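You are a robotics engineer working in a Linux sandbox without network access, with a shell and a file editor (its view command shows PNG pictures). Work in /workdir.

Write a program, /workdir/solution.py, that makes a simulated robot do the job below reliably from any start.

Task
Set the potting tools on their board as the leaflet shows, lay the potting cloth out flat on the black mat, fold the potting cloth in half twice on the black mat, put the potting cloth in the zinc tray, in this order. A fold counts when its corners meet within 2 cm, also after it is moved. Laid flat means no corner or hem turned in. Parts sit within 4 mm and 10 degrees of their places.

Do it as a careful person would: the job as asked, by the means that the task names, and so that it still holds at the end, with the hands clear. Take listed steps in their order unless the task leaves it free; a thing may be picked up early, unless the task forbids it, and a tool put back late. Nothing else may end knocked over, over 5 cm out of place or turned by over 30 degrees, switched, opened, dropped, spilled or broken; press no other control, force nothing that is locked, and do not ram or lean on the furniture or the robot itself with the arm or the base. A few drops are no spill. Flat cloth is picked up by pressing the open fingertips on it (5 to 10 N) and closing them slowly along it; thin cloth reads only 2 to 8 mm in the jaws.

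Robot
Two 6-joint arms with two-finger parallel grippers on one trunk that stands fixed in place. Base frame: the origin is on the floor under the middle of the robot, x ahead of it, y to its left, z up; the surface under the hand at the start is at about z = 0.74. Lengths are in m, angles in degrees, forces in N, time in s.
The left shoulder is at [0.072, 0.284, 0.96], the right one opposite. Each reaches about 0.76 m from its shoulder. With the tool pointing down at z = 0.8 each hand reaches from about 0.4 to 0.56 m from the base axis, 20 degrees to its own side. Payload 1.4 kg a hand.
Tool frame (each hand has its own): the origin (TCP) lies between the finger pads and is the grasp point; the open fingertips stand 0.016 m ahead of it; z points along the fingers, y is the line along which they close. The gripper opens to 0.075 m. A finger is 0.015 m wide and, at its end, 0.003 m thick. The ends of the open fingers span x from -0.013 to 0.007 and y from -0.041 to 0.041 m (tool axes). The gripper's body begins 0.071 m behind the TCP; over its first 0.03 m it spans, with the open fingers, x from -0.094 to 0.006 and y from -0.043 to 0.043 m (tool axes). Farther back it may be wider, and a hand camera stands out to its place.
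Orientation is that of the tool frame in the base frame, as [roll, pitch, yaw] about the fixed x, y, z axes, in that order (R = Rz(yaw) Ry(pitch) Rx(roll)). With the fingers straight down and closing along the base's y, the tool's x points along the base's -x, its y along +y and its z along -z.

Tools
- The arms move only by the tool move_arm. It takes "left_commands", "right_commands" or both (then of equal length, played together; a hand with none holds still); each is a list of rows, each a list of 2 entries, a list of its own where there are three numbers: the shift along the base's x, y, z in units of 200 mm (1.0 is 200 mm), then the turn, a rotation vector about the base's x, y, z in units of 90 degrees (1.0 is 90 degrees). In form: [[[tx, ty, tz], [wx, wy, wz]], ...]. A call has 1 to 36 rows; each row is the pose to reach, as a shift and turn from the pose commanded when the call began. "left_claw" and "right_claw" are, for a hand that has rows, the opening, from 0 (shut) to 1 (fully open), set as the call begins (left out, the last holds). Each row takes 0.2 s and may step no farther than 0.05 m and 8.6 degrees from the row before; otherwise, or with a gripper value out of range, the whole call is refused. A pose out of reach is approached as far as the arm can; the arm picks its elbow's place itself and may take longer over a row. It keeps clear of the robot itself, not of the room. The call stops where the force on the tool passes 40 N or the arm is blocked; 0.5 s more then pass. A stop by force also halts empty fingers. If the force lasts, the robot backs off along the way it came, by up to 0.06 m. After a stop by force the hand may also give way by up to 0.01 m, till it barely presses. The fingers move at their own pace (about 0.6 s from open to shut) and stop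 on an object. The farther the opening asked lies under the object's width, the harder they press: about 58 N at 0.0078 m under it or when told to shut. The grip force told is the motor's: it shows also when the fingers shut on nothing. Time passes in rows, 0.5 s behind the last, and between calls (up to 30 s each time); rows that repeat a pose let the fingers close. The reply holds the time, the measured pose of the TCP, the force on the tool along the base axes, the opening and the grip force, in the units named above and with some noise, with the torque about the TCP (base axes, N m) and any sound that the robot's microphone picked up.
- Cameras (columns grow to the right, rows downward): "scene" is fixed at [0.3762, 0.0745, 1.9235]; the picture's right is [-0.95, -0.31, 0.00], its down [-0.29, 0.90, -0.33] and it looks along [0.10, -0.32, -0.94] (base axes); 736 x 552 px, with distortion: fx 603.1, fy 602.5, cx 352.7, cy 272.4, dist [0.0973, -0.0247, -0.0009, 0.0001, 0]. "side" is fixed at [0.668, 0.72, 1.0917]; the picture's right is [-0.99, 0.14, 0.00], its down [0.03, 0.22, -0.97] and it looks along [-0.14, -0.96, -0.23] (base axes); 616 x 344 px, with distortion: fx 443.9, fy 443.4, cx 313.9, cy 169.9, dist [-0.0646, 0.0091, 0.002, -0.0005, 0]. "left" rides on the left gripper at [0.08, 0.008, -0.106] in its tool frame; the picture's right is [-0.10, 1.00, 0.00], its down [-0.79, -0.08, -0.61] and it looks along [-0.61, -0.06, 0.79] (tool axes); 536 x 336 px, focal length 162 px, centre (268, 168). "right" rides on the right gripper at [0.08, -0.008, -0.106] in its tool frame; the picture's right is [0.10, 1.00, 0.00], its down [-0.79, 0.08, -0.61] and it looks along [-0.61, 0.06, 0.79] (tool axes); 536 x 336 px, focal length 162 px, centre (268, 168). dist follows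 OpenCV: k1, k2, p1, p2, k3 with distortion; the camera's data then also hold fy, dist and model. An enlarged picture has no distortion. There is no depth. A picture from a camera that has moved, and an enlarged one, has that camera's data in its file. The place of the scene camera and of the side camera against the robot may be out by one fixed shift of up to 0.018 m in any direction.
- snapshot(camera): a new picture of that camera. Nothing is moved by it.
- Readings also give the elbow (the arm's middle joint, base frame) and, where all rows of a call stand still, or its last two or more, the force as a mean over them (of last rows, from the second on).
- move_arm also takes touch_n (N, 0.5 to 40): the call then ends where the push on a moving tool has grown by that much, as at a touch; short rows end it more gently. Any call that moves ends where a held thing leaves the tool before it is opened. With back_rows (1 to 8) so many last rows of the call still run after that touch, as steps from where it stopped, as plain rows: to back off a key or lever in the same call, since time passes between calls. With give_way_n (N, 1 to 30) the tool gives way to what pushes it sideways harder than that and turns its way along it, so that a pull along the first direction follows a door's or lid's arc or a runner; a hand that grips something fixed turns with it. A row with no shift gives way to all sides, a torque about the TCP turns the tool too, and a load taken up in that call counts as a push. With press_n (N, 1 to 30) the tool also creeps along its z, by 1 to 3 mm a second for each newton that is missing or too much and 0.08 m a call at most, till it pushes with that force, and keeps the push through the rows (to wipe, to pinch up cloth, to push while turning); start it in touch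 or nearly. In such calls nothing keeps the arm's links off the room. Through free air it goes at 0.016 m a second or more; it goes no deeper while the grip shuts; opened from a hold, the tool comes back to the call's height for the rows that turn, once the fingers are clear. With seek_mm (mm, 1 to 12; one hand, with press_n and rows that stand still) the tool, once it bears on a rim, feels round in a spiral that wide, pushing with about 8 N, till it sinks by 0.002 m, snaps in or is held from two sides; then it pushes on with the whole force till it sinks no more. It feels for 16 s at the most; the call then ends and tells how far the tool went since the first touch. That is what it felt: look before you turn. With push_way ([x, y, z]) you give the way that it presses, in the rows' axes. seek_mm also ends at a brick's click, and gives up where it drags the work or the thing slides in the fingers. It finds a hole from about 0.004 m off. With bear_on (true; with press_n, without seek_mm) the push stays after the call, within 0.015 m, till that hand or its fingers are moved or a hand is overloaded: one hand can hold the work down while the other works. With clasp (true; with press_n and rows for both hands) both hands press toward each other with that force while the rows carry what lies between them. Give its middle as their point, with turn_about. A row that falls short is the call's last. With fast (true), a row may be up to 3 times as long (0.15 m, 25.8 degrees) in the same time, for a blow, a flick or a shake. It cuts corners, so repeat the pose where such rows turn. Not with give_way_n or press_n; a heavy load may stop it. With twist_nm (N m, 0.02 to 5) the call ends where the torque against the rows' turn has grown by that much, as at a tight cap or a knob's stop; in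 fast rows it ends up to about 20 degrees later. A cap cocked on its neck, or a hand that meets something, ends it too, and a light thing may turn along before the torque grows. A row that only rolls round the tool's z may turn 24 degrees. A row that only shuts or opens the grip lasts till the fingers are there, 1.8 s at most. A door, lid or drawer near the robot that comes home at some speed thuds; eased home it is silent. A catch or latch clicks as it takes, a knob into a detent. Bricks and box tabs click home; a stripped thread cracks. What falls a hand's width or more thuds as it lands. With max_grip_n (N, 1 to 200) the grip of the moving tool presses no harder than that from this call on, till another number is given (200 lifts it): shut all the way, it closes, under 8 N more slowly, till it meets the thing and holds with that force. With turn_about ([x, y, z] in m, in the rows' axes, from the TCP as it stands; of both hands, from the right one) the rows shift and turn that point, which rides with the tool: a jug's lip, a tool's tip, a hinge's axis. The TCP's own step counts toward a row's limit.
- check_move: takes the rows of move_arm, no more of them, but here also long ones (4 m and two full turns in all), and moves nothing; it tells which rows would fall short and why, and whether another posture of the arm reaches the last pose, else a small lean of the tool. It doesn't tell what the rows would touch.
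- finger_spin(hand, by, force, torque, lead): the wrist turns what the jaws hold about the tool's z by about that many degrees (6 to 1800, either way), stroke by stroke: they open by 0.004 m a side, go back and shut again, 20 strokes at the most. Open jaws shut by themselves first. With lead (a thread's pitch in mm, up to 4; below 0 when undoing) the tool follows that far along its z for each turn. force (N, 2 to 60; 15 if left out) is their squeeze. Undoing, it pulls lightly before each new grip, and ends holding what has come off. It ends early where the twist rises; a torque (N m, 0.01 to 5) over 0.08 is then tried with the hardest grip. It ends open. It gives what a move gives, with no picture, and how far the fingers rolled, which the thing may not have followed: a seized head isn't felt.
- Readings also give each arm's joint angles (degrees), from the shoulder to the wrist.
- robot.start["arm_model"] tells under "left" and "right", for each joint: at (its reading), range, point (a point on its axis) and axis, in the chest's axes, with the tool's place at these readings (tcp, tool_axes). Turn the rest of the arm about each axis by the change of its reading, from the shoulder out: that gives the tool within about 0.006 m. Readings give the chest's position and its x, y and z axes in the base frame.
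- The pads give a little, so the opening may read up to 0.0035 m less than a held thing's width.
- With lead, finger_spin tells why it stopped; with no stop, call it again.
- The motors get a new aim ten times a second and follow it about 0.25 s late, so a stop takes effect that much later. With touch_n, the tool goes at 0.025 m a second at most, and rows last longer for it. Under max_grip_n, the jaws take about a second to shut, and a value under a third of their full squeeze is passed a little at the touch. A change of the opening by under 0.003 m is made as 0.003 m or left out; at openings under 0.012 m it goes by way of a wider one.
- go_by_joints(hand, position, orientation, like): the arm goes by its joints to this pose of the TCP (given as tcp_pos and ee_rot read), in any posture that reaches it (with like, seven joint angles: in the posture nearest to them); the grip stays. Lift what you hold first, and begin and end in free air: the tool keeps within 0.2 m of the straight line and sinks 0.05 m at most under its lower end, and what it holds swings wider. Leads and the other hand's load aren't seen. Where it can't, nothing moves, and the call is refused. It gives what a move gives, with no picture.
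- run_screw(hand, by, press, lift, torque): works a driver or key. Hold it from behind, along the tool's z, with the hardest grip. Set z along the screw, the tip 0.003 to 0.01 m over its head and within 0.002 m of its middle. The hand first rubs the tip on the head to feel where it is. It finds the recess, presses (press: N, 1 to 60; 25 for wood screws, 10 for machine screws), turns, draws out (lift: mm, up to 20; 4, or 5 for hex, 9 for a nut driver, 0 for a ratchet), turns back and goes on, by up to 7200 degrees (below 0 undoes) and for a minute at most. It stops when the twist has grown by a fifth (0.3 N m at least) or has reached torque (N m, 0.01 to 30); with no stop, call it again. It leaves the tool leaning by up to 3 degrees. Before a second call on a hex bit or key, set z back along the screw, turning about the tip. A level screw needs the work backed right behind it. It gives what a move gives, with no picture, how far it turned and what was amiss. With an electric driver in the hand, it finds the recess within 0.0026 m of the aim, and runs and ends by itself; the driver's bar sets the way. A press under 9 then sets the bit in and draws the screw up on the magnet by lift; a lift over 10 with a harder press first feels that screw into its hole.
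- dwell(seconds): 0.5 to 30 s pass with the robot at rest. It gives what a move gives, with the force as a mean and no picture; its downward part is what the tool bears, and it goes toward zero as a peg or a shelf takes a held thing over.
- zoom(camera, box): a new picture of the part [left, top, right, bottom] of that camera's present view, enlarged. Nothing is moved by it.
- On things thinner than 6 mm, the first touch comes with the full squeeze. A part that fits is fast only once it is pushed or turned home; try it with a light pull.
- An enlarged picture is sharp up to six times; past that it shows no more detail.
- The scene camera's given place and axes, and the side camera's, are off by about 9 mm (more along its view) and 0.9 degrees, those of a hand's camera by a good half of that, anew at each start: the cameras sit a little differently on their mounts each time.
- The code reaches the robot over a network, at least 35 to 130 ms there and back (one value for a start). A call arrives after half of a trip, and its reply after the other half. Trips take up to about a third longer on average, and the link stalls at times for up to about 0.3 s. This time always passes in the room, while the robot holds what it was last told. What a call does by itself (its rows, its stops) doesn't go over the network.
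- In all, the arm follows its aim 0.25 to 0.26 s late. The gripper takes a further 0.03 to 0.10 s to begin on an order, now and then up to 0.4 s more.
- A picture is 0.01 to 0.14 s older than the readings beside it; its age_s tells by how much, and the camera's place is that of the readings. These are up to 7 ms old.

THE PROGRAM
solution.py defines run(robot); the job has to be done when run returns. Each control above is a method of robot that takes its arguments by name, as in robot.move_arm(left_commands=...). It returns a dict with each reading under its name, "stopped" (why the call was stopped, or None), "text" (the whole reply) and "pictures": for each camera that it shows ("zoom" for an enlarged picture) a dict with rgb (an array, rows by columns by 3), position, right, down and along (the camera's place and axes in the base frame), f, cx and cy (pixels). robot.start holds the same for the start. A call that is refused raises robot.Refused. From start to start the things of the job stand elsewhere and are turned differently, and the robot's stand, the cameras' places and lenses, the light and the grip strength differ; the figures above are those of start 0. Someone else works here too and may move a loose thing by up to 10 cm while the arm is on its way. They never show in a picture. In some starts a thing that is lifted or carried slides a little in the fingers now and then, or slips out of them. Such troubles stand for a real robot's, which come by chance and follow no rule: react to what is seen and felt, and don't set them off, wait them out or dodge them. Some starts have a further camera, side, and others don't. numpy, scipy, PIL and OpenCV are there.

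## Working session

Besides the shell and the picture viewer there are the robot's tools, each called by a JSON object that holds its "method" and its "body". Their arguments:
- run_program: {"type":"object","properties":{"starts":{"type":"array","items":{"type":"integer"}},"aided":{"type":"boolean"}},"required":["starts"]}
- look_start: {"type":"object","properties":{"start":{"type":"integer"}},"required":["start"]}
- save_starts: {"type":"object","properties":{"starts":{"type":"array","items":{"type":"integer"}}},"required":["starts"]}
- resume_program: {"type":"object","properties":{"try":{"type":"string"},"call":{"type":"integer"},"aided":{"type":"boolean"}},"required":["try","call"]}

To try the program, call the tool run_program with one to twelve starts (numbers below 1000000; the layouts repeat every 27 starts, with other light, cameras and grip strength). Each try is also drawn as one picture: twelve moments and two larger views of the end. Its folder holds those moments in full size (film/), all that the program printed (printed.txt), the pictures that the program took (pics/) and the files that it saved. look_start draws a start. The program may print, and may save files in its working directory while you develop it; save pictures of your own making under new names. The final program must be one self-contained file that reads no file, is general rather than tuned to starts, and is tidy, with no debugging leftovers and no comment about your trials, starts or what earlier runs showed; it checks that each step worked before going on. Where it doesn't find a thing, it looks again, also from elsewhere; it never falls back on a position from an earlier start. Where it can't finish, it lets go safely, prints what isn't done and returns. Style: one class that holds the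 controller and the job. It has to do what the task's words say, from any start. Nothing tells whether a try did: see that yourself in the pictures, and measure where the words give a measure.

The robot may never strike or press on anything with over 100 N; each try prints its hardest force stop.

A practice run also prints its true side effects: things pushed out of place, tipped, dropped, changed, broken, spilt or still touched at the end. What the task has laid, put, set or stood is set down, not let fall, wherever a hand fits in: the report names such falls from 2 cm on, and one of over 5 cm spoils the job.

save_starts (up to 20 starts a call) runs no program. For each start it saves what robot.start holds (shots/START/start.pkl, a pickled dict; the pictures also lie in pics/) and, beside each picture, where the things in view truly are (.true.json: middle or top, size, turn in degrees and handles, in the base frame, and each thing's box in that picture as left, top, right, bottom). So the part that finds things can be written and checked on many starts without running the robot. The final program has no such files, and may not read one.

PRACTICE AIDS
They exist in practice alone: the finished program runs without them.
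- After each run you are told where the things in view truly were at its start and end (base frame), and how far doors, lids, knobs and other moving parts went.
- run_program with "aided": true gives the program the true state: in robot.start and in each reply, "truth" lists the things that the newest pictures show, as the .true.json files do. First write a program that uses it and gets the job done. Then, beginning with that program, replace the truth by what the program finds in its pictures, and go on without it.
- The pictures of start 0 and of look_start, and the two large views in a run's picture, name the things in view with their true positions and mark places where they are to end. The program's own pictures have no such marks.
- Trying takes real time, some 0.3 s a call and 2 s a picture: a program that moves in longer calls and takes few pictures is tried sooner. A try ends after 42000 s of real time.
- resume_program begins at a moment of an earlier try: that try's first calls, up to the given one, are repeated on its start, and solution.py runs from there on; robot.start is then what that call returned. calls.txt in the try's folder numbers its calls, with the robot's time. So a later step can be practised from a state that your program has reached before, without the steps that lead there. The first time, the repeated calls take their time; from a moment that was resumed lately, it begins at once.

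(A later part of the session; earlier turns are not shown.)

```bash
cd /workdir && cat src/h_plan.py src/d_space.py
```

```text
    # ------------------------------------------------------------ keeping clear

    def solids(self, skip=()):
        found = {"platform": [solid(pose(p=PLATFORM[0]), PLATFORM[1])]}
        found["table"] = [solid(pose(p=[0, 0, TABLE_Z - 0.1]), (3, 3, 0.1))]
        found.update(self.furniture(), **self.item_solids(), heap=self.heap)
        return [s for name, parts in found.items() if name not in skip for s in parts]

    def furniture(self):
        F = self.table_frame()
        rim = [solid(self.tray @ pose(p=[*(TRAY_HALF * side), 0]), (*np.where(side, 0.002, TRAY_HALF), TRAY_RIM))
               for side in ((1, 0), (-1, 0), (0, 1), (0, -1))]
        return {"board": [solid(shifted(self.board, -UP * 0.02), (*BOARD_HALF, 0.02))], "tray": rim,
                "leaflet": [solid(F @ pose(turn([0, 0.55, 0]), [0.38, 0.335, 0.1]), (0.06, 0.25, 0.17))],
                "wall": [solid(F @ pose(p=[0.97, 0, 0]), (0.5, 3, 3))]}

    def item_solids(self):
        return {item.name: [solid(self.poses[item.name] @ s.T, s.half, s.radius) for s in item.solids] for item in KIT if item.name in self.poses}

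    def clearance(self, hand, T, q, gap, skip=(), load=None):
        """Least distance of an arm, at true tool poses T with angles q, from the things round it and the other arm."""
        balls = hand_balls(gap) if load is None else np.vstack([hand_balls(gap), load])
        centres, solids = placed(T, balls[:, :3]), self.solids(skip)
        links, link_radii = arm_balls(hand, q)
        least = np.minimum(least_distance(solids, centres, balls[:, 3]), least_distance(solids, links, link_radii))
        if OTHER[hand] not in skip:
            other = OTHER[hand]
            theirs = hand_balls(self.gap(other))[::3]
            others, other_radii = arm_balls(other, self.motor_angles(other))
            others = np.vstack([others, apply(self.where(other), theirs[:, :3]), SHOULDER[other], SHOULDER[other] - 0.06 * UP])
            other_radii = np.r_[other_radii, theirs[:, 3] + 0.01, 0.06, 0.06]
            mine, radii = np.concatenate([centres[:, ::3], links], 1), np.r_[balls[::3, 3] + 0.01, link_radii]
            for centre, radius in zip(others, other_radii):
                least = np.minimum(least, (np.linalg.norm(mine - centre, axis=2) - radii).min(1) - radius)
        foot = solid(pose(p=SHOULDER[hand] - 0.05 * UP), (0, 0, 0.1), 0.055)
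        return np.minimum(least, least_distance([foot], centres, balls[:, 3]))

    def pose_quality(self, hand, T, gap, skip=(), load=None):
        """Joint slack and clearance for true tool poses; poses out of reach get no clearance."""
        q, slack = self.angles_for(hand, T)
        room, ok = np.full(len(T), -1.0), slack > 0.02
        if ok.any():
            room[ok] = self.clearance(hand, T[ok], q[ok], gap, skip, load)
        return slack, room

    def way_to(self, hand, goal, gap=0.0, load=None, skip=()):
        """Joint path to these motor angles, by way of a raised posture where the direct way is not clear."""
        start, width = self.motor_angles(hand), max(gap, self.gap(hand))

        def room(route):
            q = np.concatenate([np.linspace(a, b, int(np.abs(b - a).max() / 0.04) + 2) for a, b in zip(route, route[1:])])
            T = np.array([true_pose(hand, self.errors[hand], x, 0.0) for x in q])
            clear = self.clearance(hand, T, q, width, skip, load)
            from_start, to_goal = (np.linalg.norm(T[:, :3, 3] - T[i, :3, 3], axis=1) for i in (0, -1))
            wanted = np.minimum(0.03, np.minimum(clear[0] - 0.004 + 0.1 * from_start, clear[-1] - 0.004 + 0.1 * to_goal))
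            return (clear - wanted).min()

        def raised(q, by):
            return np.clip(q - by * np.array([0, 1.0, 0.2, -0.8, 0, 0]), JOINT_LOW + 0.05, JOINT_HIGH - 0.05)

        def folded(q):
            return np.r_[q[0], PARKED[1:4] - [0.25, 0, 0.25], PARKED[4], q[5]]

        routes = [[start, goal]] + [[start, raised((start + goal) / 2, by), goal] for by in (0.2, 0.45)]
        routes += [[start, raised(start, by), raised(goal, by), goal] for by in (0.2, 0.45)]
        routes += [[start, raised(start, 0.25), folded(start), folded(goal), raised(goal, 0.25), goal]]
        route = next((r for r in routes if room(r) >= 0), None) or max(routes, key=room)
        return [q for a, b in zip(route, route[1:]) for q in self.swing(hand, b, a)]

    def travel(self, hand, T, gap=None, load=None, skip=(), **options):
        """Takes an arm clear of everything to a tool pose, setting its opening on the way."""
        path = self.way_to(hand, self.angles_for(hand, T)[0], gap or 0.0, load, skip)
        return self.play({hand: path}, None if gap is None else {hand: gap}, free=True, **options)

    def park(self, hands=HANDS):
        """Folds arms out to their sides, clear of the table and of the scene camera's view."""
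        for group in [hands] + 2 * [[h] for h in hands]:
            paths = {h: self.swing(h, PARKED) if self.tray is None else self.way_to(h, self.parking[h]) for h in group if not self.parked(h)}
            if paths:
                self.play(paths, free=True)

    def parked(self, hand):
        return np.abs(self.motor_angles(hand) - self.parking[hand]).max() < 0.1

    def choose_parking(self):
        """Lets each arm park as far back as it takes to leave board and tray in the scene camera's sight."""
        eye = self.scene_pose[:3, 3]
        rays = np.vstack([apply(T, box_grid((0, 0), half, 0.025)) for T, half in ((self.board, BOARD_HALF), (self.tray, TRAY_HALF))]) - eye
        for hand in HANDS:
            centres, radii = arm_balls(hand, PARKINGS)
            passing = np.linalg.norm(np.cross(centres[..., None, :] - eye, rays), axis=-1) / np.linalg.norm(rays, axis=1)
            self.parking[hand] = PARKINGS[((passing < radii[:, None] + 0.01).any(1).sum(1) + 3 * np.arange(len(PARKINGS))).argmin()]

    def arms_apart(self, poses, gap=0.01):
        """Least distance between the two arms at these tool poses (n x 4 x 4 for each)."""
        balls, sets = hand_balls(gap)[::2], []
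        for h in HANDS:
            links, radii = arm_balls(h, self.angles_for(h, poses[h])[0])
            sets.append(np.concatenate([placed(poses[h], balls[:, :3]), links], 1))
        radii, (a, b) = np.r_[balls[:, 3] + 0.004, radii], sets
        squares = (a ** 2).sum(2)[:, :, None] + (b ** 2).sum(2)[:, None] - 2 * a @ b.transpose(0, 2, 1)
        return (np.sqrt(np.maximum(squares, 0)) - radii[:, None] - radii).min((1, 2))

    def tip(self, hand):
        return apply(self.where(hand), FINGERTIP)

    def plan_carry(self, hand, points, start, wishes, hinge=None, others=None):
        """Tool poses, near the wished axes, that lead the fingertips from a start pose through points; and their cost.

        A hinge is the tool axis that lies along a held crease; others are the other hand's poses at the same times."""
        last, turns = self.angles_for(hand, start)[0][None], NEAR_TURNS if hinge is None else hinge_turns(hinge)
        totals, layers = np.zeros(1), []
        for i, (p, wish) in enumerate(zip(points, wishes)):
            if hinge is None:
                T = tip_poses(np.concatenate([wish @ turns, turn([0, 0, heading(p - SHOULDER[hand])]) @ STANCES]), p)
                cost = 0.7 * (2 - T[:, :3, 1] @ wish[:, 1] - T[:, :3, 2] @ wish[:, 2])
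            else:
                T = tip_poses(wish @ turns, p)
                cost = 6 * (1 - T[:, :3, :3] @ hinge @ (wish @ hinge)) + (6 if i == len(points) - 1 else 2.5 if i > len(points) - 7 else 0.5) * (1 - T[:, :3, 2] @ wish[:, 2])
            q, slack = self.angles_for(hand, T)
            cost += 3 * np.maximum(0.2 - slack, 0)
            best = np.argsort(cost + 100 * (slack < 0.04))[:min(250, (slack >= 0.04).sum())]
            if not len(best):
                return None, math.inf
            T, q = T[best], q[best]
            room = self.clearance(hand, T, q, 0.01, skip=("table", OTHER[hand]))
            room = np.minimum(room, lowest(T, 0.01, 0.005) - MAT_Z + 0.018)
            cost = cost[best] + 60 * np.maximum(0.028 - room, 0) + 50 * (room < 0.008)
            if others is not None:
                cost += crowding(self.arms_apart({hand: T, OTHER[hand]: others[i][None]})) / 2
            steps = totals + 3 * (((q[:, None] - last) * [1, 1, 1, 1, 1, 0.6]) ** 2).sum(2)
            layers.append((T, steps.argmin(1)))
            totals, last = steps.min(1) + cost, q
        k, poses = totals.argmin(), []
        for T, back in layers[::-1]:
            poses.insert(0, T[k])
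            k = back[k]
        return poses, float(totals.min())

    def follow(self, plans, step=0.03, **options):
        """Leads one or both hands through their poses in step with each other."""
        last, paths = {h: self.where(h) for h in plans}, {h: [] for h in plans}
        for goals in zip(*plans.values()):
            goals = dict(zip(plans, goals))
            count = max(len(self.line(h, goals[h], step, last[h])) for h in plans)
            for h in plans:
                between = [blend(last[h], goals[h], (i + 1) / count) for i in range(count)]
                tips = np.linspace(apply(last[h], FINGERTIP), apply(goals[h], FINGERTIP), count + 1)[1:]
                paths[h] += list(self.angles_for(h, tip_poses(np.array(between)[:, :3, :3], tips))[0])
            last = goals
        return self.play(paths, **{"free": True, **options})

    def plan_routes(self, starts, routes, axes=None, creased=False):
        """Plans the fingertips' polylines from start poses; axes are the wished tool axes at their corners."""
        plans, costs, tasks = {}, {}, {}
        points, at = waypoints([[apply(starts[h], FINGERTIP), *routes[h]] for h in routes], 0.06)
        for h, p in zip(routes, points):
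            marks = [pose(R) for R in [starts[h][:3, :3], *(axes[h] if axes else [starts[h][:3, :3]] * len(routes[h]))]]
            wishes = [blend(marks[math.ceil(s) - 1], marks[math.ceil(s)], s - math.ceil(s) + 1)[:3, :3] for s in at]
            tasks[h] = (h, p, starts[h], wishes, unit(np.cross(starts[h][:3, 1], UP)) @ starts[h][:3, :3] if creased else None)
            plans[h], costs[h] = self.plan_carry(*tasks[h])
            if costs[h] >= 50:
                return plans, costs[h]
        if len(plans) == 2 and crowding(self.arms_apart({h: np.array(plans[h]) for h in HANDS})).any():
            for h in (*HANDS, HANDS[0]):
                plans[h], costs[h] = self.plan_carry(*tasks[h], plans[OTHER[h]])
        return plans, sum(costs.values())

    def carry(self, routes, axes=None, step=0.03, **options):
        """Leads the fingertips of one or both hands along polylines; returns False if there is no clear way."""
        plans, cost = self.plan_routes({h: self.where(h) for h in routes}, routes, axes)
        if cost < 50:
            self.follow(plans, step, **options)
        return cost < 50

    def passable(self, plans):
        """Whether the robot itself finds the hands' way through these poses clear of its body and of its other arm."""
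        rows = {}
        for h, poses in plans.items():
            origin = tool_pose(h, self.aim[h])
            goals = [tool_pose(h, q) for q in self.angles_for(h, np.array(poses))[0]]
            rows[h + "_commands"] = [(pose_change(origin, T) / ROW_UNITS[:, None]).tolist() for T in goals[:36]]
        try:
            return shortfall(self.robot.check_move(**rows)) < 0.004
        except self.robot.Refused:
            return True


# ---------------------------------------------------------------- free space

STRAY, SHOVE_RUN, RIM_GAP = 0.041, 0.012, 0.034


def solid(T, half, radius=0.0):
    """A box with this pose and half size, grown sideways by a radius; with no width it is a cylinder."""
    return NS(T=T, half=np.asarray(half, float), radius=radius)


def distance_to(s, points):
    d = np.abs((points - s.T[:3, 3]) @ s.T[:3, :3]) - s.half
    x, y, z = d[..., 0], d[..., 1], d[..., 2]
    side = np.hypot(np.maximum(x, 0), np.maximum(y, 0)) + np.minimum(np.maximum(x, y), 0) - s.radius
    return np.hypot(np.maximum(side, 0), np.maximum(z, 0)) + np.minimum(np.maximum(side, z), 0)


def hand_balls(gap):
    """Balls (x, y, z, radius) that fill out a gripper with this opening, its wrist and its camera, in the tool frame."""
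    balls = []
    for s, (z, back, thick) in itertools.product((1, -1), FINGER):
        r = thick / 2
        xs = np.linspace(back + r, 0.007 - r, math.ceil((0.007 - back) / max(0.012, thick)) + 1)
        balls += [(x, s * (gap / 2 + r), z - r * (z > 0.01), r) for x in xs]
    balls += [(x, y, -0.073, 0.014) for x in np.linspace(-0.083, -0.005, 4) for y in np.linspace(-0.033, 0.033, 4)]
    balls += [(-0.044, 0, z, 0.033) for z in (-0.1, -0.13)] + [(-0.088, 0, -0.1, 0.02), (*WRIST_IN_TOOL, 0.052)]
    return np.array(balls + [(x, 0, -0.12, 0.013) for x in (0.0, 0.025, 0.05, 0.07)] + [(0.093, 0, -0.117, 0.024)])


def arm_balls(hand, q):
    """Centres (... x n x 3) and radii of balls along the upper arm, the forearm and the wrist link."""
    joints = arm_joints(hand, q)
    centres = [joints[..., i, :] * (1 - s) + joints[..., i + 1, :] * s
               for i, s in ((0, 0.4), (0, 0.7), (1, 0), (1, 0.2), (1, 0.4), (1, 0.6), (1, 0.8), (2, 0), (2, 0.5))]
    return np.stack(centres, -2), np.array([0.04, 0.04, 0.055, 0.055, 0.05, 0.045, 0.045, 0.045, 0.045])


def placed(T, points):
    """The points under each of the poses (m x n x 3)."""
    return points @ np.swapaxes(T[..., :3, :3], -1, -2) + T[..., None, :3, 3]


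def lowest(T, gap, behind):
    """How low a gripper comes at these tool poses, but for the ends of its fingers up to this far behind the TCP."""
    body = hand_balls(gap)
    body = body[body[:, 2] < -behind]
    return (placed(T, body[:, :3])[..., 2] - body[:, 3]).min(1)


def least_distance(solids, centres, radii):
    """For each of m sets of balls, the least distance to any of the solids, up to 5 cm."""
    least = np.full(len(centres), 0.05)
    middle = centres.mean(1)
    size = np.linalg.norm(centres - middle[:, None], axis=2).max(1) + radii.max()
    for s in solids:
        near = distance_to(s, middle) - size < least
        if near.any():
            least[near] = np.minimum(least[near], (distance_to(s, centres[near]) - radii).min(1))
    return least


# Tool axes for an arm that points along x: every roll, with leans outward and to either side.
STANCES = np.array([turn([side, 0, 0]) @ hand_axes(yaw, lean, 0.0) for yaw in np.radians(np.arange(-112, 113, 14))
                    for lean in np.radians(np.arange(-24, 101, 8)) for side in np.radians([-22, 0, 22])])
NEAR_TURNS = np.array([turn([side, 0, 0]) @ turn([0, lean, 0]) for lean in np.radians(np.arange(-48, 49, 6))
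                       for side in np.radians([-12, 0, 12])])


def hinge_turns(hinge):
    """Turns of a tool that holds a crease: wide ones about the crease, and small ones about the other two axes."""
    y = np.array([0.0, 1.0, 0.0])
    return np.array([turn(tilt * hinge) @ turn(twist * y) @ turn(skew * np.cross(hinge, y)) for tilt in np.radians(np.arange(-60, 61, 7.5))
                     for twist in np.radians(np.arange(-24, 25, 8)) for skew in np.radians([-10, 0, 10])])


def crowding(apart):
    """The cost of bringing the two arms this near to each other."""
    return 30 * np.maximum(0.045 - apart, 0) + 100 * (apart < 0.012)


def tip_poses(R, points):
    """Tool poses with these axes that put the fingertips at the points."""
    T = np.tile(np.eye(4), (len(R), 1, 1))
    T[:, :3, :3], T[:, :3, 3] = R, points - R @ FINGERTIP
    return T


def waypoints(corners, spacing):
    """The polylines of one or two hands (hands x corners x 3) cut up in step, and each cut's place among the corners."""
    corners = np.asarray(corners, float)
    parts, places = [], []
    for i in range(corners.shape[1] - 1):
        count = math.ceil(np.linalg.norm(corners[:, i + 1] - corners[:, i], axis=1).max() / spacing + 1e-6)
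        s = (np.arange(count) + 1) / count
        parts.append(corners[:, i, None] * (1 - s[:, None]) + corners[:, i + 1, None] * s[:, None])
        places.append(i + s)
    return np.concatenate(parts, 1), np.concatenate(places)
```

```bash
cd /workdir && sed -i 's/                    + self.crease_trouble(lift_to/                    + 3 * self.crease_trouble(lift_to/' src/p_cloth.py && python t133.py "[0,6]" "[0,1,2,3,4,5]"
```

```text
0 0 4.9s mid [0.051 0.006] yaw -4 over 0.027 [0.3 0.3 0.4 0.3 0.4 0.3 0.4 0.9 0.6 0.3]
0 1 5.1s mid [0.023 0.   ] yaw -8 over 0.010 [0.2 0.2 0.2 0.1 0.2 0.2 0.2 0.1 0.1 0.2]
0 2 5.1s mid [ 0.023 -0.   ] yaw -8 over 0.010 [0.2 0.2 0.2 0.2 0.2 0.2 0.1 0.2 0.1 0.2]
0 3 5.0s mid [0.023 0.   ] yaw -8 over 0.010 [9.  0.3 0.3 1.5 0.3 0.3 0.3 0.4 0.2 0.3]
0 4 4.5s mid [0.051 0.006] yaw -4 over 0.027 [0.2 1.4 0.4 0.3 0.4 9.  0.5 0.3 9.  0.6]
0 5 4.3s mid [0.045 0.011] yaw -4 over 0.021 [0.4 0.4 0.3 1.2 0.4 0.4 0.4 0.8 0.5 0.6]
6 0 5.1s mid [ 0.028 -0.028] yaw 4 over 0.004 [0.2 0.2 0.2 0.4 0.4 0.2 0.2 0.2 0.1 0.2]
6 1 5.2s mid [ 0.017 -0.017] yaw 8 over 0.004 [0.2 0.2 0.2 0.2 0.1 0.1 0.2 0.2 9.  0.2]
6 2 5.5s mid [ 0.028 -0.028] yaw 4 over 0.004 [0.1 0.3 0.2 0.2 0.2 0.2 0.2 0.2 0.3 0.8]
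6 3 6.1s mid [ 0.028 -0.028] yaw 0 over -0.009 [0.1 0.1 0.3 0.1 0.1 0.2 0.1 0.1 0.3 0.2]
6 4 4.8s mid [ 0.028 -0.028] yaw 4 over 0.004 [0.3 0.1 0.1 0.2 0.1 0.2 0.1 0.2 0.1 0.1]
6 5 4.9s mid [ 0.028 -0.028] yaw 4 over 0.004 [0.6 0.2 0.2 0.1 0.2 0.3 0.1 0.1 0.1 0.1]
```

```bash
cd /workdir && sed -i 's/ + 40 \* np.maximum(overhang, 0)/ + 50 * np.maximum(overhang, 0)/' src/p_cloth.py && cat > exp/p1.py <<'E'
_stage=dev_stage
def dev_stage(j,name,arg=None):
    _stage(j,name,arg)
    if name=='items': j.robot._cap[0]=j.reading['clock']+1500
    if name=='fold1' and not getattr(j,'once',0): j.once=1;j.robot._cap[0]=max(j.robot._cap[0],j.reading['clock']+700)
def run(robot):
    j=PottingJob(Counted(robot));j.keep=0;j.robot._cap[0]=1500
    log('UNDONE',guarded(j.perform));guarded(dev_done,j)
E
(python t130.py "[0,4]" "[1,2,3]" > tmp/o1.txt 2>&1 &); python t130.py "[6,17,9]" "[1,2]"; sleep 15; cat tmp/o1.txt; cat mk.sh fin.sh; ./fin.sh tmp/x.py; ./mk.sh clib ilib plib p1; cat exp/plib.py; cat mock.py | head -60
```

```text
6 1 f1 2.4 way -36: l130 l130 front 37 (3s) f2 3.3 way -178
6 2 f1 1.6 way -38: l130 l130 l30 front 28 (5s) f2 3.2 way -178
17 1 f1 1.9 way -2: l95 r60 r95 l60 r95 front -32 (11s) f2 1.7 way -160
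17 2 f1 1.9 way -2: r130 r130 l60 r60 front -14 (10s) f2 2.0 way -150
9 1 f1 2.6 way -2: r60 l130 l60 l30 l60 front -26 (9s) f2 2.8 way -162
9 2 f1 3.1 way -179: r130 l30 l95 l30 front -21 (9s) f2 2.4 way 145
0 1 f1 1.9 way 38: r130 r130 front 45 (3s) f2 3.5 way 178
0 2 f1 2.0 way 34: r130 r130 r60 front 36 (4s) f2 3.2 way -177
0 3 f1 4.0 way -139: r130 r95 r95 r130 r95 front 52 (6s) f2 4.1 way -146
4 1 f1 2.0 way 179: r60 l130 l30 r30 l95 r95 l95 r60 l60 l60 l60 l30 l30 l30 l30 front -26 (19s) NO FOLD2
4 2 f1 1.9 way 178: l60 r30 l60 l30 r60 l130 r60 r95 l95 r95 l60 r60 l60 front -22 (17s) f2 3.0 way -171
4 3 f1 2.4 way 0: r60 l30 l95 r60 l130 r95 l95 l95 l30 front -37 (12s) f2 4.6 way -175
#!/bin/bash
cd /workdir; cat src/[a-y]_*.py exp/devhead.py $(for n in "$@"; do echo exp/$n.py; done) > solution.py
#!/bin/bash
cd /workdir; cat src/[a-z]_*.py | grep -v '# DEV$' > ${1:-solution.py}; python names.py ${1:-solution.py} x
unused local .0 in genexpr
unused local .0 in genexpr
unused local .0 in genexpr
unused local moves in best_match
unused local T in best_match
unused local gap in hand_blocks
unused local s in hand_blocks
unused local hand in give
unused local q in give
unused local gap in hand_balls
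unused local s in hand_balls
unused local z in hand_balls
unused local joints in arm_balls
unused local hinge in hinge_turns
unused local y in hinge_turns
unused local run in cloth_view
unused local .0 in genexpr
unused local yaw in squareness
unused local .0 in genexpr
unused local closed in oblong
unused local T in strip_pulls
unused local angles in lathed
unused local thick in flat_head
unused local .0 in genexpr
unused local cam in lambda
unused local .0 in genexpr
unused local x in tool_hold
unused local .0 in genexpr
unused local .0 in genexpr
unused local hull in silhouette
unused local .0 in genexpr
unused local .0 in genexpr
unused local .0 in genexpr
unused local poses in lambda
unused local axes in match_item
unused local .0 in genexpr
unused local .0 in genexpr
unused local .0 in genexpr
unused local depth in genexpr
unused local .0 in genexpr
unused local .0 in genexpr
unused local .0 in genexpr
unused local .0 in genexpr
unused local origins in next_rows
unused local .0 in genexpr
unused local .0 in genexpr
unused local i in play
unused local .0 in genexpr
unused local goal in swing
unused local .0 in genexpr
unused local scale in calibration_poses
unused local .0 in genexpr
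unused local noise in fit_arms
unused local .0 in genexpr
unused local reaches in calibrate
unused local misses in calibrate
unused local .0 in genexpr
unused local skip in solids
unused local .0 in genexpr
unused local .0 in genexpr
unused local .0 in genexpr
unused local marks in plan_routes
unused local origin in passable
unused local points in floor_under
unused local .0 in genexpr
unused local middle in map_ground
unused local size in map_ground
unused local angle in map_ground
unused local .0 in genexpr
unused local .0 in genexpr
unused local .0 in genexpr
unused local .0 in genexpr
unused local .0 in genexpr
unused local T in out_of_reach
unused local .0 in genexpr
unused local .0 in genexpr
unused local .0 in genexpr
unused local F in clear_tray
unused local .0 in genexpr
unused local along in pinch_options
unused local .0 in genexpr
unused local .0 in genexpr
unused local within in touch_down
unused local misses in touch_down
unused local .0 in genexpr
unused local axes in stroke
unused local poses in stretch
unused local z in away
unused local .0 in genexpr
unused local aside in lay_down
unused local upright in lay_down
unused local .0 in genexpr
unused local over in lay_from_both_hands
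unused local up in lay_from_both_hands
unused local high in lay_from_both_hands
unused local swing in lay_from_both_hands
unused local .0 in genexpr
unused local s in genexpr
unused local .0 in genexpr
unused local .0 in genexpr
unused local .0 in genexpr
unused local .0 in genexpr
unused local edge in unroll
unused local hem in unroll
unused local ways in unroll
unused local .0 in genexpr
unused local .0 in genexpr
unused local point in iron_corner
unused local .0 in genexpr
unused local arms in plan_folds
unused local turns in plan_folds
unused local .0 in genexpr
unused local .0 in genexpr
unused local h in steer_strip
unused local .0 in genexpr
unused local .0 in genexpr
unused local .0 in genexpr
unused local view in fold
unused local between in fold
unused local .0 in genexpr
unused local .0 in genexpr
unused local .0 in genexpr
unused local .0 in genexpr
unused local .0 in genexpr
unknown self: set() unused methods: {'perform', '__init__'}
unused globals {'on_plane', 'BOARD_THICK', 'nominal_mount', 'run'}
import traceback
VIEWS=[]
def tcloth(j): return j.robot.truth.get('potting cloth') if hasattr(j.robot,'truth') else None
def keepv(j,v,tag,**more):
    k='%03d_%s'%(len(VIEWS),tag);VIEWS.append(k)
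    pickle.dump(dict(origin=v.origin,tones=v.tones.astype(np.float16),unk=np.packbits(v.unk),rgb=cv2.imencode('.png',v.rgb)[1],truth=tcloth(j),mat=j.mat,tmat=getattr(j.robot,'truth',{}).get('black mat'),scene=j.scene_pose,**more),open('v_%s.pkl'%k,'wb'));return k
def tshort(j):
    t=tcloth(j)
    if not t: return ''
    C=np.array(t['own_corners']);return 'open %.2f tshort %s z %s'%(t['lies_open'],np.round(376-np.linalg.norm(C-np.roll(C,1,0),axis=1)*1e3).astype(int).tolist(),np.round(C[:,2]*1e3-742).astype(int).tolist())
def dev_smooth(j,v,s,astray):
    log('SMOOTH',keepv(j,v,'smooth'),'share %.3f flaw %.0f astray %.0f'%(v.share,s.flaw*1e3,astray*1e3),*[np.round(x*1e3).astype(int).tolist() for x in (s.missing,s.notches,s.short,s.slack[:2])],tshort(j),'t %.0f'%j.reading['clock'])
def dev_round(j,v,g):
    log('ROUND',keepv(j,v,'round',marks=[x.point for x in (g or {}).values()]),'share %.2f'%v.share,g and {h:'%.1f'%x.hem for h,x in g.items()},tshort(j),'t %.0f n %d'%(j.reading['clock'],j.robot.n))
def dev_near(j,near,view,point): keepv(j,near,'near',point=point)
def dev_hang(j): pass
def dev_laid(j):
    j.robot.snapshot(camera='left');log('   laid',pairs(j))
def pairs(j):
    t=tcloth(j)
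    if not t: return ''
    C=np.array(t['own_corners']);return {'%d%d'%(a,b):np.round((C[b]-C[a])*1e3).astype(int).tolist() for a,b in itertools.combinations(range(4),2) if norm(C[a]-C[b])<.12}
def dev_place(j,p): j.flat_truth=true_corners(j).copy();log('   fold: grip %d mid %s way %d %s'%(np.degrees(heading(p.grip.u)),p.middle,np.degrees(heading(p.way)),np.round(p.parts,1)),'tilt',[round(np.degrees(np.arcsin(abs(p.plans[h][-1][2,1])))) for h in HANDS])
def dev_ridge(j,view,place,shifts):
    ref=keepv(j,view,'ref');C0=np.array(j.flat_truth);g=place.grip
    for h in HANDS:
        p=g.middle+SIDE[h]*g.reach*g.u;v=j.look_at_cloth(h,p,.2)
        if v: keepv(j,v,'lift',hand=h,T=j.where(h),ref=ref,point=p,way=place.way,shift=shifts[h],u=g.u)
    log('   hems moved',np.round((true_corners(j)-C0)[:,:2]@place.way*1e3))
def folded_view(j,tag,near=None):
    j.park();j.track_furniture(j.picture('scene'));v=j.look_at_cloth('scene',near);w=j.look_at_cloth('scene',v.middle,.24 if v.share>.35 else .16)
    log('FOLD',keepv(j,w,tag),'share %.3f'%w.share,pairs(j),'top',(tcloth(j) or {}).get('top_z'),'t %.0f n %d'%(j.reading['clock'],j.robot.n));return w
def offset(j): return j.mat[:2,3]-np.array(j.robot.truth['black mat']['top'][:2]) if 'black mat' in j.robot.truth else np.zeros(2)
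def tpose(j,n):
    t=j.robot.truth.get(n);return t and (np.round(np.array(t['centre'][:2])*1e3).tolist(),t['yaw'])
def guarded(f,*a):
    try: return f(*a)
    except Exception: log('CRASH',traceback.format_exc()[-900:])
def dev_strip(j,v,s,flaw,here,best): log('STRIP',keepv(j,v,'strip'),'share %.3f flaw %.0f'%(v.share,flaw*1e3),*[np.round(x*1e3).astype(int).tolist() for x in (s.sides,s.ragged,s.skew)],'facing %d here %.1f/%.1f best %.1f/%.1f swing %d by %s'%(np.degrees(heading(s.facing)),here.cost,here.grip,best.cost,best.grip,np.degrees(wrap(best.yaw-here.yaw)),best.middle-s.middle),pairs(j))
def dev_tray(j,v,m): log('TRAYED',keepv(j,v,'tray'),'share %.3f margin %.0f'%(v.share,m*1e3),pairs(j),'t %.0f n %d'%(j.reading['clock'],j.robot.n))
def dev_packet(j,v,P,swing): log('PACKET',keepv(j,v,'packet'),'share %.3f'%v.share,np.round(P.sides*1e3).astype(int).tolist(),'swing %d'%np.degrees(swing),pairs(j))
def tray_name(j): return 'zinc tray' if 'zinc tray' in j.robot.truth else 'kit tray'
def dev_stage(j,name,arg=None):
    j.stage=(name,arg)
    if name=='items':
        log('ITEMS',[dev_seat(j,it)[5:] for it in KIT],'intr %.3f %.3f'%(j.intrusion(j.board,BOARD_HALF),j.intrusion(j.tray,TRAY_HALF)),j.strayed('board'),j.strayed('tray'))
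    if name in('fold1','fold2'):
        v=folded_view(j,name);sidepic(j,name,np.r_[v.middle,MAT_Z],.13)
    checkpoint(j,name);times(j)
def dev_done(j):
    j.picture('scene');log('END',[dev_seat(j,it)[5:] for it in KIT],j.strayed('board'),j.strayed('tray'),pairs(j));times(j)
def dev_pinch(j,h,T):
    if tcloth(j): log('   corner dist',np.round(np.linalg.norm(true_corners(j)[:,:2]+offset(j)-apply(T,FINGERTIP)[:2],axis=1)*1e3).astype(int).tolist())
def dev_fetched(j,g):
    v=j.look_at_cloth()
    if v: log('   fetched',keepv(j,v,'round',marks=[x.point for x in g.values()]))
def restore_from(robot,f):
    d=pickle.load(open(f,'rb'));j=PottingJob.__new__(PottingJob);vars(j).update(d);j.robot=Counted(robot);j.reading=robot.start;j.aim_lost=dict.fromkeys(HANDS,True);j.parking=getattr(j,'parking',dict.fromkeys(HANDS,PARKED));j.first_seen={};j.heap=[];j.spreads=iter(range(45));return j
def landing_pics(j,label):
    ims=[]
    for h in HANDS:
        c=j.zoom_on(h,j.tip(h)+np.array([[x,y,z] for x in(-.05,.05) for y in(-.05,.05) for z in(-.03,.01)]));ims.append(cv2.resize(c.rgb,(round(220*c.rgb.shape[1]/c.rgb.shape[0]),220),interpolation=cv2.INTER_AREA))
    m=(j.tip('left')+j.tip('right'))/2
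    for name in('scene','side'):
        if name in j.gains:
            c=camera_of(j.robot.snapshot(camera=name)['pictures'][name]) if name=='side' else j.scene
            r=j.picture(name,box_round(c,np.vstack([box_corners(j.tip(h),.04) for h in HANDS]),0)).rgb;s=min(220/r.shape[0],330/r.shape[1]);r=cv2.resize(r,None,fx=s,fy=s,interpolation=cv2.INTER_AREA)
            ims.append(np.pad(r,((0,220-r.shape[0]),(0,0),(0,0))))
    im=np.hstack(ims)[:,:1300];frame(np.pad(im,((0,0),(0,1300-im.shape[1]),(0,0))),label)
def landing_log(j,label,way):
    j.robot.snapshot(camera='left');C=true_corners(j);o=[]
    for h in HANDS:
        p=j.tip(h);d=C+np.r_[offset(j),0]-p;k=np.linalg.norm(d,axis=1).argmin();o.append('tip x %.0f z %.0f corner ahead %.0f z %.0f'%(p[:2]@way*1e3,(p[2]-MAT_Z)*1e3,d[k,:2]@way*1e3,C[k,2]*1e3-742))
    log('   ',label,' | '.join(o))
def dev_place(j,p):
    if not tcloth(j): return log('   fold: grip %d mid %s way %d %s'%(np.degrees(heading(p.grip.u)),p.middle,np.degrees(heading(p.way)),np.round(p.parts,1)))
    C=j.flat_truth=true_corners(j).copy();trail=[i for i in range(4) if (C[i,:2]-C[:,:2].mean(0))@p.way<0];lead=[i for i in range(4) if i not in trail]
    if p.grip.inner:
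        tops=getattr(j,'tops',None)
        if tops: j.order=sorted(trail,key=lambda i:i not in tops)+sorted(lead,key=lambda i:i in tops)
        else: j.order=sorted(trail,key=lambda i:-C[i,2]);j.order+=sorted(lead,key=lambda i:(i-j.order[0])%2)
        j.axes2=np.array([p.way,SIDE[list(p.grip.inner)[0]]*p.grip.u])
    else: j.tops=trail;j.order=None
    log('   fold: grip %d mid %s way %d %s'%(np.degrees(heading(p.grip.u)),p.middle,np.degrees(heading(p.way)),np.round(p.parts,1)),'tilt',*[[int(np.degrees(math.atan2(-T[:2,2]@p.way,-T[2,2]))) for T in p.plans[h][-7::3]] for h in HANDS],'open',p.grip.inner and list(p.grip.inner),pairs(j))
def pairs(j):
    t=tcloth(j)
    if not t: return ''
    C=np.array(t['own_corners']);D=np.linalg.norm(C[:,None]-C,axis=2)
    if D.max()<.12 and getattr(j,'order',None):
        R=(C[j.order,:2]-C[j.order[2],:2])@j.axes2.T
        return 'LAYERS s %s out %s z %s MAX %.0f ADJ %.0f'%(*[np.round(x*1e3).astype(int).tolist() for x in (R[:,0],R[:,1],C[j.order,2]-.742)],D.max()*1e3,max(D[i,i-1] for i in range(4))*1e3)
    return {'%d%d'%(a,b):np.round((C[b]-C[a])*1e3).astype(int).tolist() for a,b in itertools.combinations(range(4),2) if D[a,b]<.12}
def dev_ridge(j,view,place,shifts):
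    if tcloth(j): j.robot.snapshot(camera='left');log('   hems moved',np.round((true_corners(j)-j.flat_truth)[j.order or slice(4),:2]@place.way*1e3),[j.gap(h) for h in HANDS])
def dev_rises(j,c,r):
    C=true_corners(j) if tcloth(j) else None
    log('   rises',np.round(r*1e3),C is not None and [round(C[np.linalg.norm(C[:,:2]+offset(j)-p,axis=1).argmin(),2]*1e3-742) for p in c],np.round(c[:,0],2))
def dev_scoop(j,h):
    c=j.zoom_on(h,j.tip(h)+np.array([[x,y,z] for x in(-.05,.05) for y in(-.05,.05) for z in(-.01,.02)]));Image.fromarray(c.rgb).save('scoop_%d.png'%j.robot.n);log('    ',pairs(j))
# kinematic stand-in for the robot: catches crashes and infeasible plans offline
exec(open('/workdir/dev.py').read())
import time
def log(*a):
    if VERB: print(*a)
VERB=True
def dev_hang(j): pass
def dev_end(j): pass
def TT(t,z=None):
    c=t.get('centre',t.get('top'));return flat_pose(c[0],c[1],c[2] if z is None else z,math.radians(t['yaw']))
def layout(i):
    t={}
    for k in (i%27+27,i%27):
        if k<40: t.update(truth(k))
    for f in glob.glob('/workdir/tmp/truth_%d.pkl'%(i%27)): t={**pickle.load(open(f,'rb')),**t}
    if 'kit tray' in t: t.setdefault('zinc tray',t['kit tray'])
    if i%27==10: t.setdefault('black mat',{'top':[.416,.19,.742],'yaw':-90})
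    return t
class Mock:
    class Refused(Exception): pass
    def __init__(s,i):
        s.start=start(i);s.cmd={h:read_pose(s.start,h) for h in HANDS};s.gap={h:.075 for h in HANDS};s.clock=0;s.tex=None;s.width=.002;s.maxspan=9;s.calls=0;s.stuck={};s.far=0
    def read(s):
        r={'stopped':None,'clock':s.clock,'text':''};P={h:s.stuck.get(h,s.cmd[h]).copy() for h in HANDS}
        d=apply(P['left'],FINGERTIP)-apply(P['right'],FINGERTIP)
        if max(s.gap.values())<.005 and norm(d)>s.maxspan and P['left'][2,3]>1:
            for h in HANDS: P[h][:3,3]-=SIDE[h]*unit(d)*(norm(d)-s.maxspan)*.25
        for h in HANDS:
            r[h+'_tcp_pos']=P[h][:3,3].tolist();r[h+'_ee_rot']=Rotation.from_matrix(P[h][:3,:3]).as_euler('xyz',degrees=True).tolist();r[h+'_finger_gap']=s.gap[h];r[h+'_ft_force']=[0,0,0];r[h+'_grip_force']=0;r[h+'_joint angles']=[0]*7
        return r
    def move_arm(s,**k):
        s.calls+=1
        for h in HANDS:
            rows=k.get(h+'_commands')
            if rows is None: continue
            assert 1<=len(rows)<=36;A=s.cmd[h];last=A;m=3 if k.get('fast') else 1
            for t,w in rows:
                T=pose(turn(np.array(w)*math.pi/2)@A[:3,:3],A[:3,3]+np.array(t)*.2);S=inverse(last)@T
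                assert norm(S[:3,3])<=.05*m and norm(turn_of(S))<=math.radians(8.6)*m,('row too long',norm(S[:3,3]),norm(turn_of(S)));last=T
                s.far+=solve_arm(h,T)[1]<-.05 and h not in s.stuck
            s.cmd[h]=last;n=len(rows)
            if 'press_n' in k and h not in s.stuck:
                s.stuck[h]=last;s.cmd[h]=shifted(last,(k['press_n']+3)*give(h,solve_arm(h,last)[0])[1])
            elif 'press_n' not in k: s.stuck.pop(h,0)
            if h+'_claw' in k: s.gap[h]=max(s.width,k[h+'_claw']*.075)
        s.clock+=.2*n+.6;return s.read()
    def go_by_joints(s,hand,position,orientation,like=None):
        s.cmd[hand]=pose(Rotation.from_euler('xyz',orientation,degrees=True).as_matrix(),position);s.stuck.pop(hand,0);s.clock+=1;return s.read()
    def dwell(s,seconds): s.clock+=seconds;return s.read()
    def cam(s,name,box=None):
        p=dict(s.start['pictures'][name]);h,w=p['rgb'].shape[:2]
        if name in HANDS:
            T=s.cmd[name]@MOUNT[name];p.update(position=T[:3,3],right=T[:3,0],down=T[:3,1],along=T[:3,2])
        if box is not None:
            assert box[2]>box[0] and box[3]>box[1] and box[0]>=0 and box[1]>=0 and box[2]<=w and box[3]<=h,box
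            k=min(736/(box[2]-box[0]),736/(box[3]-box[1]));w,h=int(k*(box[2]-box[0])),int(k*(box[3]-box[1]))
            p.update(f=p['f']*k,fy=p.get('fy',p['f'])*k,cx=(p['cx']-box[0])*k,cy=(p['cy']-box[1])*k,dist=None)
        c=camera_of(p);P=on_plane(c,np.stack(np.meshgrid(np.arange(w),np.arange(h)),-1),MAT_Z)
        p['rgb']=sample(s.tex,(P[...,:2]-s.org)/.001);return p
    def snapshot(s,camera): return {'pictures':{camera:s.cam(camera)}}
```

```bash
cd /workdir && sed -i 's/ + 5 \* np.maximum(0.02 - map_value(ground, ground.free/ + 2.5 * np.maximum(0.02 - map_value(ground, ground.free/' src/q_fold.py && (python t130.py "[4]" "[1,2,3]" > tmp/o1.txt 2>&1 &); python t130.py "[4]" "[4,5,6]"; sleep 10; cat tmp/o1.txt; sed -i 's/python names.py ${1:-solution.py} x/python names.py ${1:-solution.py} x | grep -v "unused local"/' fin.sh; grep -n "nominal_mount\|on_plane\|BOARD_THICK" src/*.py
```

```text
4 4 f1 2.2 way -1: r60 l130 l95 r130 l130 l95 l30 l30 l30 front -29 (13s) f2 4.4 way -173
4 5 f1 2.1 way 0: r60 l130 l60 r95 l95 r60 l60 l60 front -37 (12s) f2 3.3 way -170
4 6 f1 2.4 way -2: l130 r60 r60 l95 r95 l95 l95 l30 front -37 (11s) f2 3.7 way 179
4 1 f1 2.0 way 179: r130 r30 l60 l95 l95 r60 front -79 (10s) f2 3.6 way 152
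4 2 f1 1.9 way 178: r95 r30 l30 l60 l95 l95 l95 front -74 (11s) f2 3.8 way 176
4 3 f1 2.4 way 0: r60 l30 l95 r60 l130 r95 l95 l95 l30 front -37 (12s) f2 4.6 way -175
src/a_geom.py:199:def on_plane(cam, pixels, z):
src/b_vision.py:212:BOARD_HALF, BOARD_THICK = np.array([0.092, 0.175]), 0.02
src/c_body.py:16:def nominal_mount(hand):
src/c_body.py:22:MOUNT = {h: nominal_mount(h) for h in HANDS}
```

```bash
cd /workdir && sed -n 195,211p src/a_geom.py; cat dev.py | head -20; grep -ln "on_plane\|BOARD_THICK" exp/*.py | head
```

```text
            n = n + seen - distortion(cam, n)
    return lift_to(n, 1.0) @ cam.T[:3, :3].T


def on_plane(cam, pixels, z):
    d = rays(cam, pixels)
    return cam.T[:3, 3] + d * ((z - cam.T[2, 3]) / d[..., 2])[..., None]


def sample(image, pixels):
    px = np.clip(pixels, -1e4, 1e4).astype(np.float32)
    return cv2.remap(image, px[..., 0], px[..., 1], cv2.INTER_LINEAR, borderMode=cv2.BORDER_CONSTANT)


def in_view(cam, pixels, margin=1):
    h, w = cam.rgb.shape[:2]
    return ((pixels[..., 0] >= margin) & (pixels[..., 0] <= w - 1 - margin)
import json,glob,sys,os,pickle
from PIL import Image
_src=''.join(open(f).read() for f in sorted(glob.glob('/workdir/src/[a-y]_*.py')));open('/workdir/tmp/_all.py','w').write(_src);exec(compile(_src,'/workdir/tmp/_all.py','exec'))
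from tr import *
from tools_m import montage
np.set_printoptions(precision=4,suppress=True,linewidth=160)
def load(png):
    d=json.load(open(png[:-4]+'.json')); d['rgb']=np.array(Image.open(png).convert('RGB')); return camera_of(d)
def save(name,im): Image.fromarray(np.asarray(im).astype(np.uint8)).save(name)
def ortho(cam,T,x0,x1,y0,y1,res):
    xs=np.arange(x0,x1,res)+res/2; ys=np.arange(y1,y0,-res)-res/2
    X,Y=np.meshgrid(xs,ys); return sample(cam.rgb,project(cam,apply(T,np.stack([X,Y,0*X],-1))))

def last(n=1):
    d=sorted(glob.glob('/workdir/runs/*'));k=sorted(set(os.path.basename(x)[:3] for x in d))[-n]
    return [x for x in d if os.path.basename(x).startswith(k)]
def cam_from(d,gain=None):
    c=NS(**d);develop(c,colour_gain(c.rgb) if gain is None else gain)
    return cover(c,d['covered']) if 'covered' in d else c
def dots(im,px,col=(0,255,255),r=0):
```

```bash
cd /workdir && python - <<'E'
from ed import *
f='''def on_plane(cam, pixels, z):
    d = rays(cam, pixels)
    return cam.T[:3, 3] + d * ((z - cam.T[2, 3]) / d[..., 2])[..., None]


'''
sub('src/a_geom.py',f,'')
open('dev.py','a').write('\n'+f)
sub('src/b_vision.py','BOARD_HALF, BOARD_THICK = np.array([0.092, 0.175]), 0.02','BOARD_HALF = np.array([0.092, 0.175])')
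E
./fin.sh tmp/x.py; ./mk.sh clib ilib plib p1; python -c "exec(open('solution.py').read())"; grep -n "def checkpoint" -A8 exp/*.py | head -30; cp -r src tmp/src_c28a
```

```text
unknown self: set() unused methods: {'__init__', 'perform'}
unused globals {'nominal_mount', 'run', 'rays'}
exp/devhead.py:28:def checkpoint(j, name=''):
exp/devhead.py-29-    j.reading = j.robot.dwell(seconds=0.5)
exp/devhead.py-30-    d = {k: v for k, v in vars(j).items() if k not in ('robot', 'reading', 'sightings')}
exp/devhead.py-31-    d['_n'] = j.robot.n; d['_pos'] = (j.reading['clock'], j.reading['left_tcp_pos'], j.reading['right_tcp_pos'])
exp/devhead.py-32-    pickle.dump(d, open('ck_%d.pkl' % j.robot.n, 'wb')); log('CHECKPOINT', name, 'call', j.robot.n, 'clock', j.reading['clock'])
exp/devhead.py-33-def restore(robot):
exp/devhead.py-34-    r = robot.start; best = None
exp/devhead.py-35-    for f in sorted(glob.glob('/workdir/runs/*/ck_*.pkl'))[::-1][:400]:
exp/devhead.py-36-        d = pickle.load(open(f, 'rb')); c, l, rr = d['_pos']
```

```bash
cd /workdir && grep -n "rays(" src/*.py exp/{devhead,clib,ilib,plib}.py; sed -n 183,198p src/a_geom.py; python -c "
import pickle,numpy as np
from scipy import interpolate
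r=interpolate.RegularGridInterpolator((np.arange(3.),)*3,np.zeros((3,3,3)),bounds_error=False,fill_value=3.);print(pickle.loads(pickle.dumps(r))([[0,0,5]]))"
```

```text
src/a_geom.py:190:def rays(cam, pixels):
    v = (np.asarray(points, float) - cam.T[:3, 3]) @ cam.T[:3, :3]
    n = v[..., :2] / np.maximum(v[..., 2:], 1e-4)
    if cam.dist.any():
        n = distortion(cam, n)
    return n * cam.f + cam.c


def rays(cam, pixels):
    seen = (np.asarray(pixels, float) - cam.c) / cam.f
    n = seen
    if cam.dist.any():
        for _ in range(8):
            n = n + seen - distortion(cam, n)
    return lift_to(n, 1.0) @ cam.T[:3, :3].T


[3.]
```

```bash
cd /workdir && python - <<'E'
from ed import *
s=open('src/a_geom.py').read();a=s.index('def rays(');b=s.index('def sample(');f=s[a:b]
sub('src/a_geom.py',f,'')
open('dev.py','a').write('\n'+f)
E
./fin.sh tmp/x.py; ./mk.sh clib ilib plib p1; python -c "exec(open('solution.py').read())"
```

```text
unknown self: set() unused methods: {'__init__', 'perform'}
unused globals {'run', 'nominal_mount'}
```

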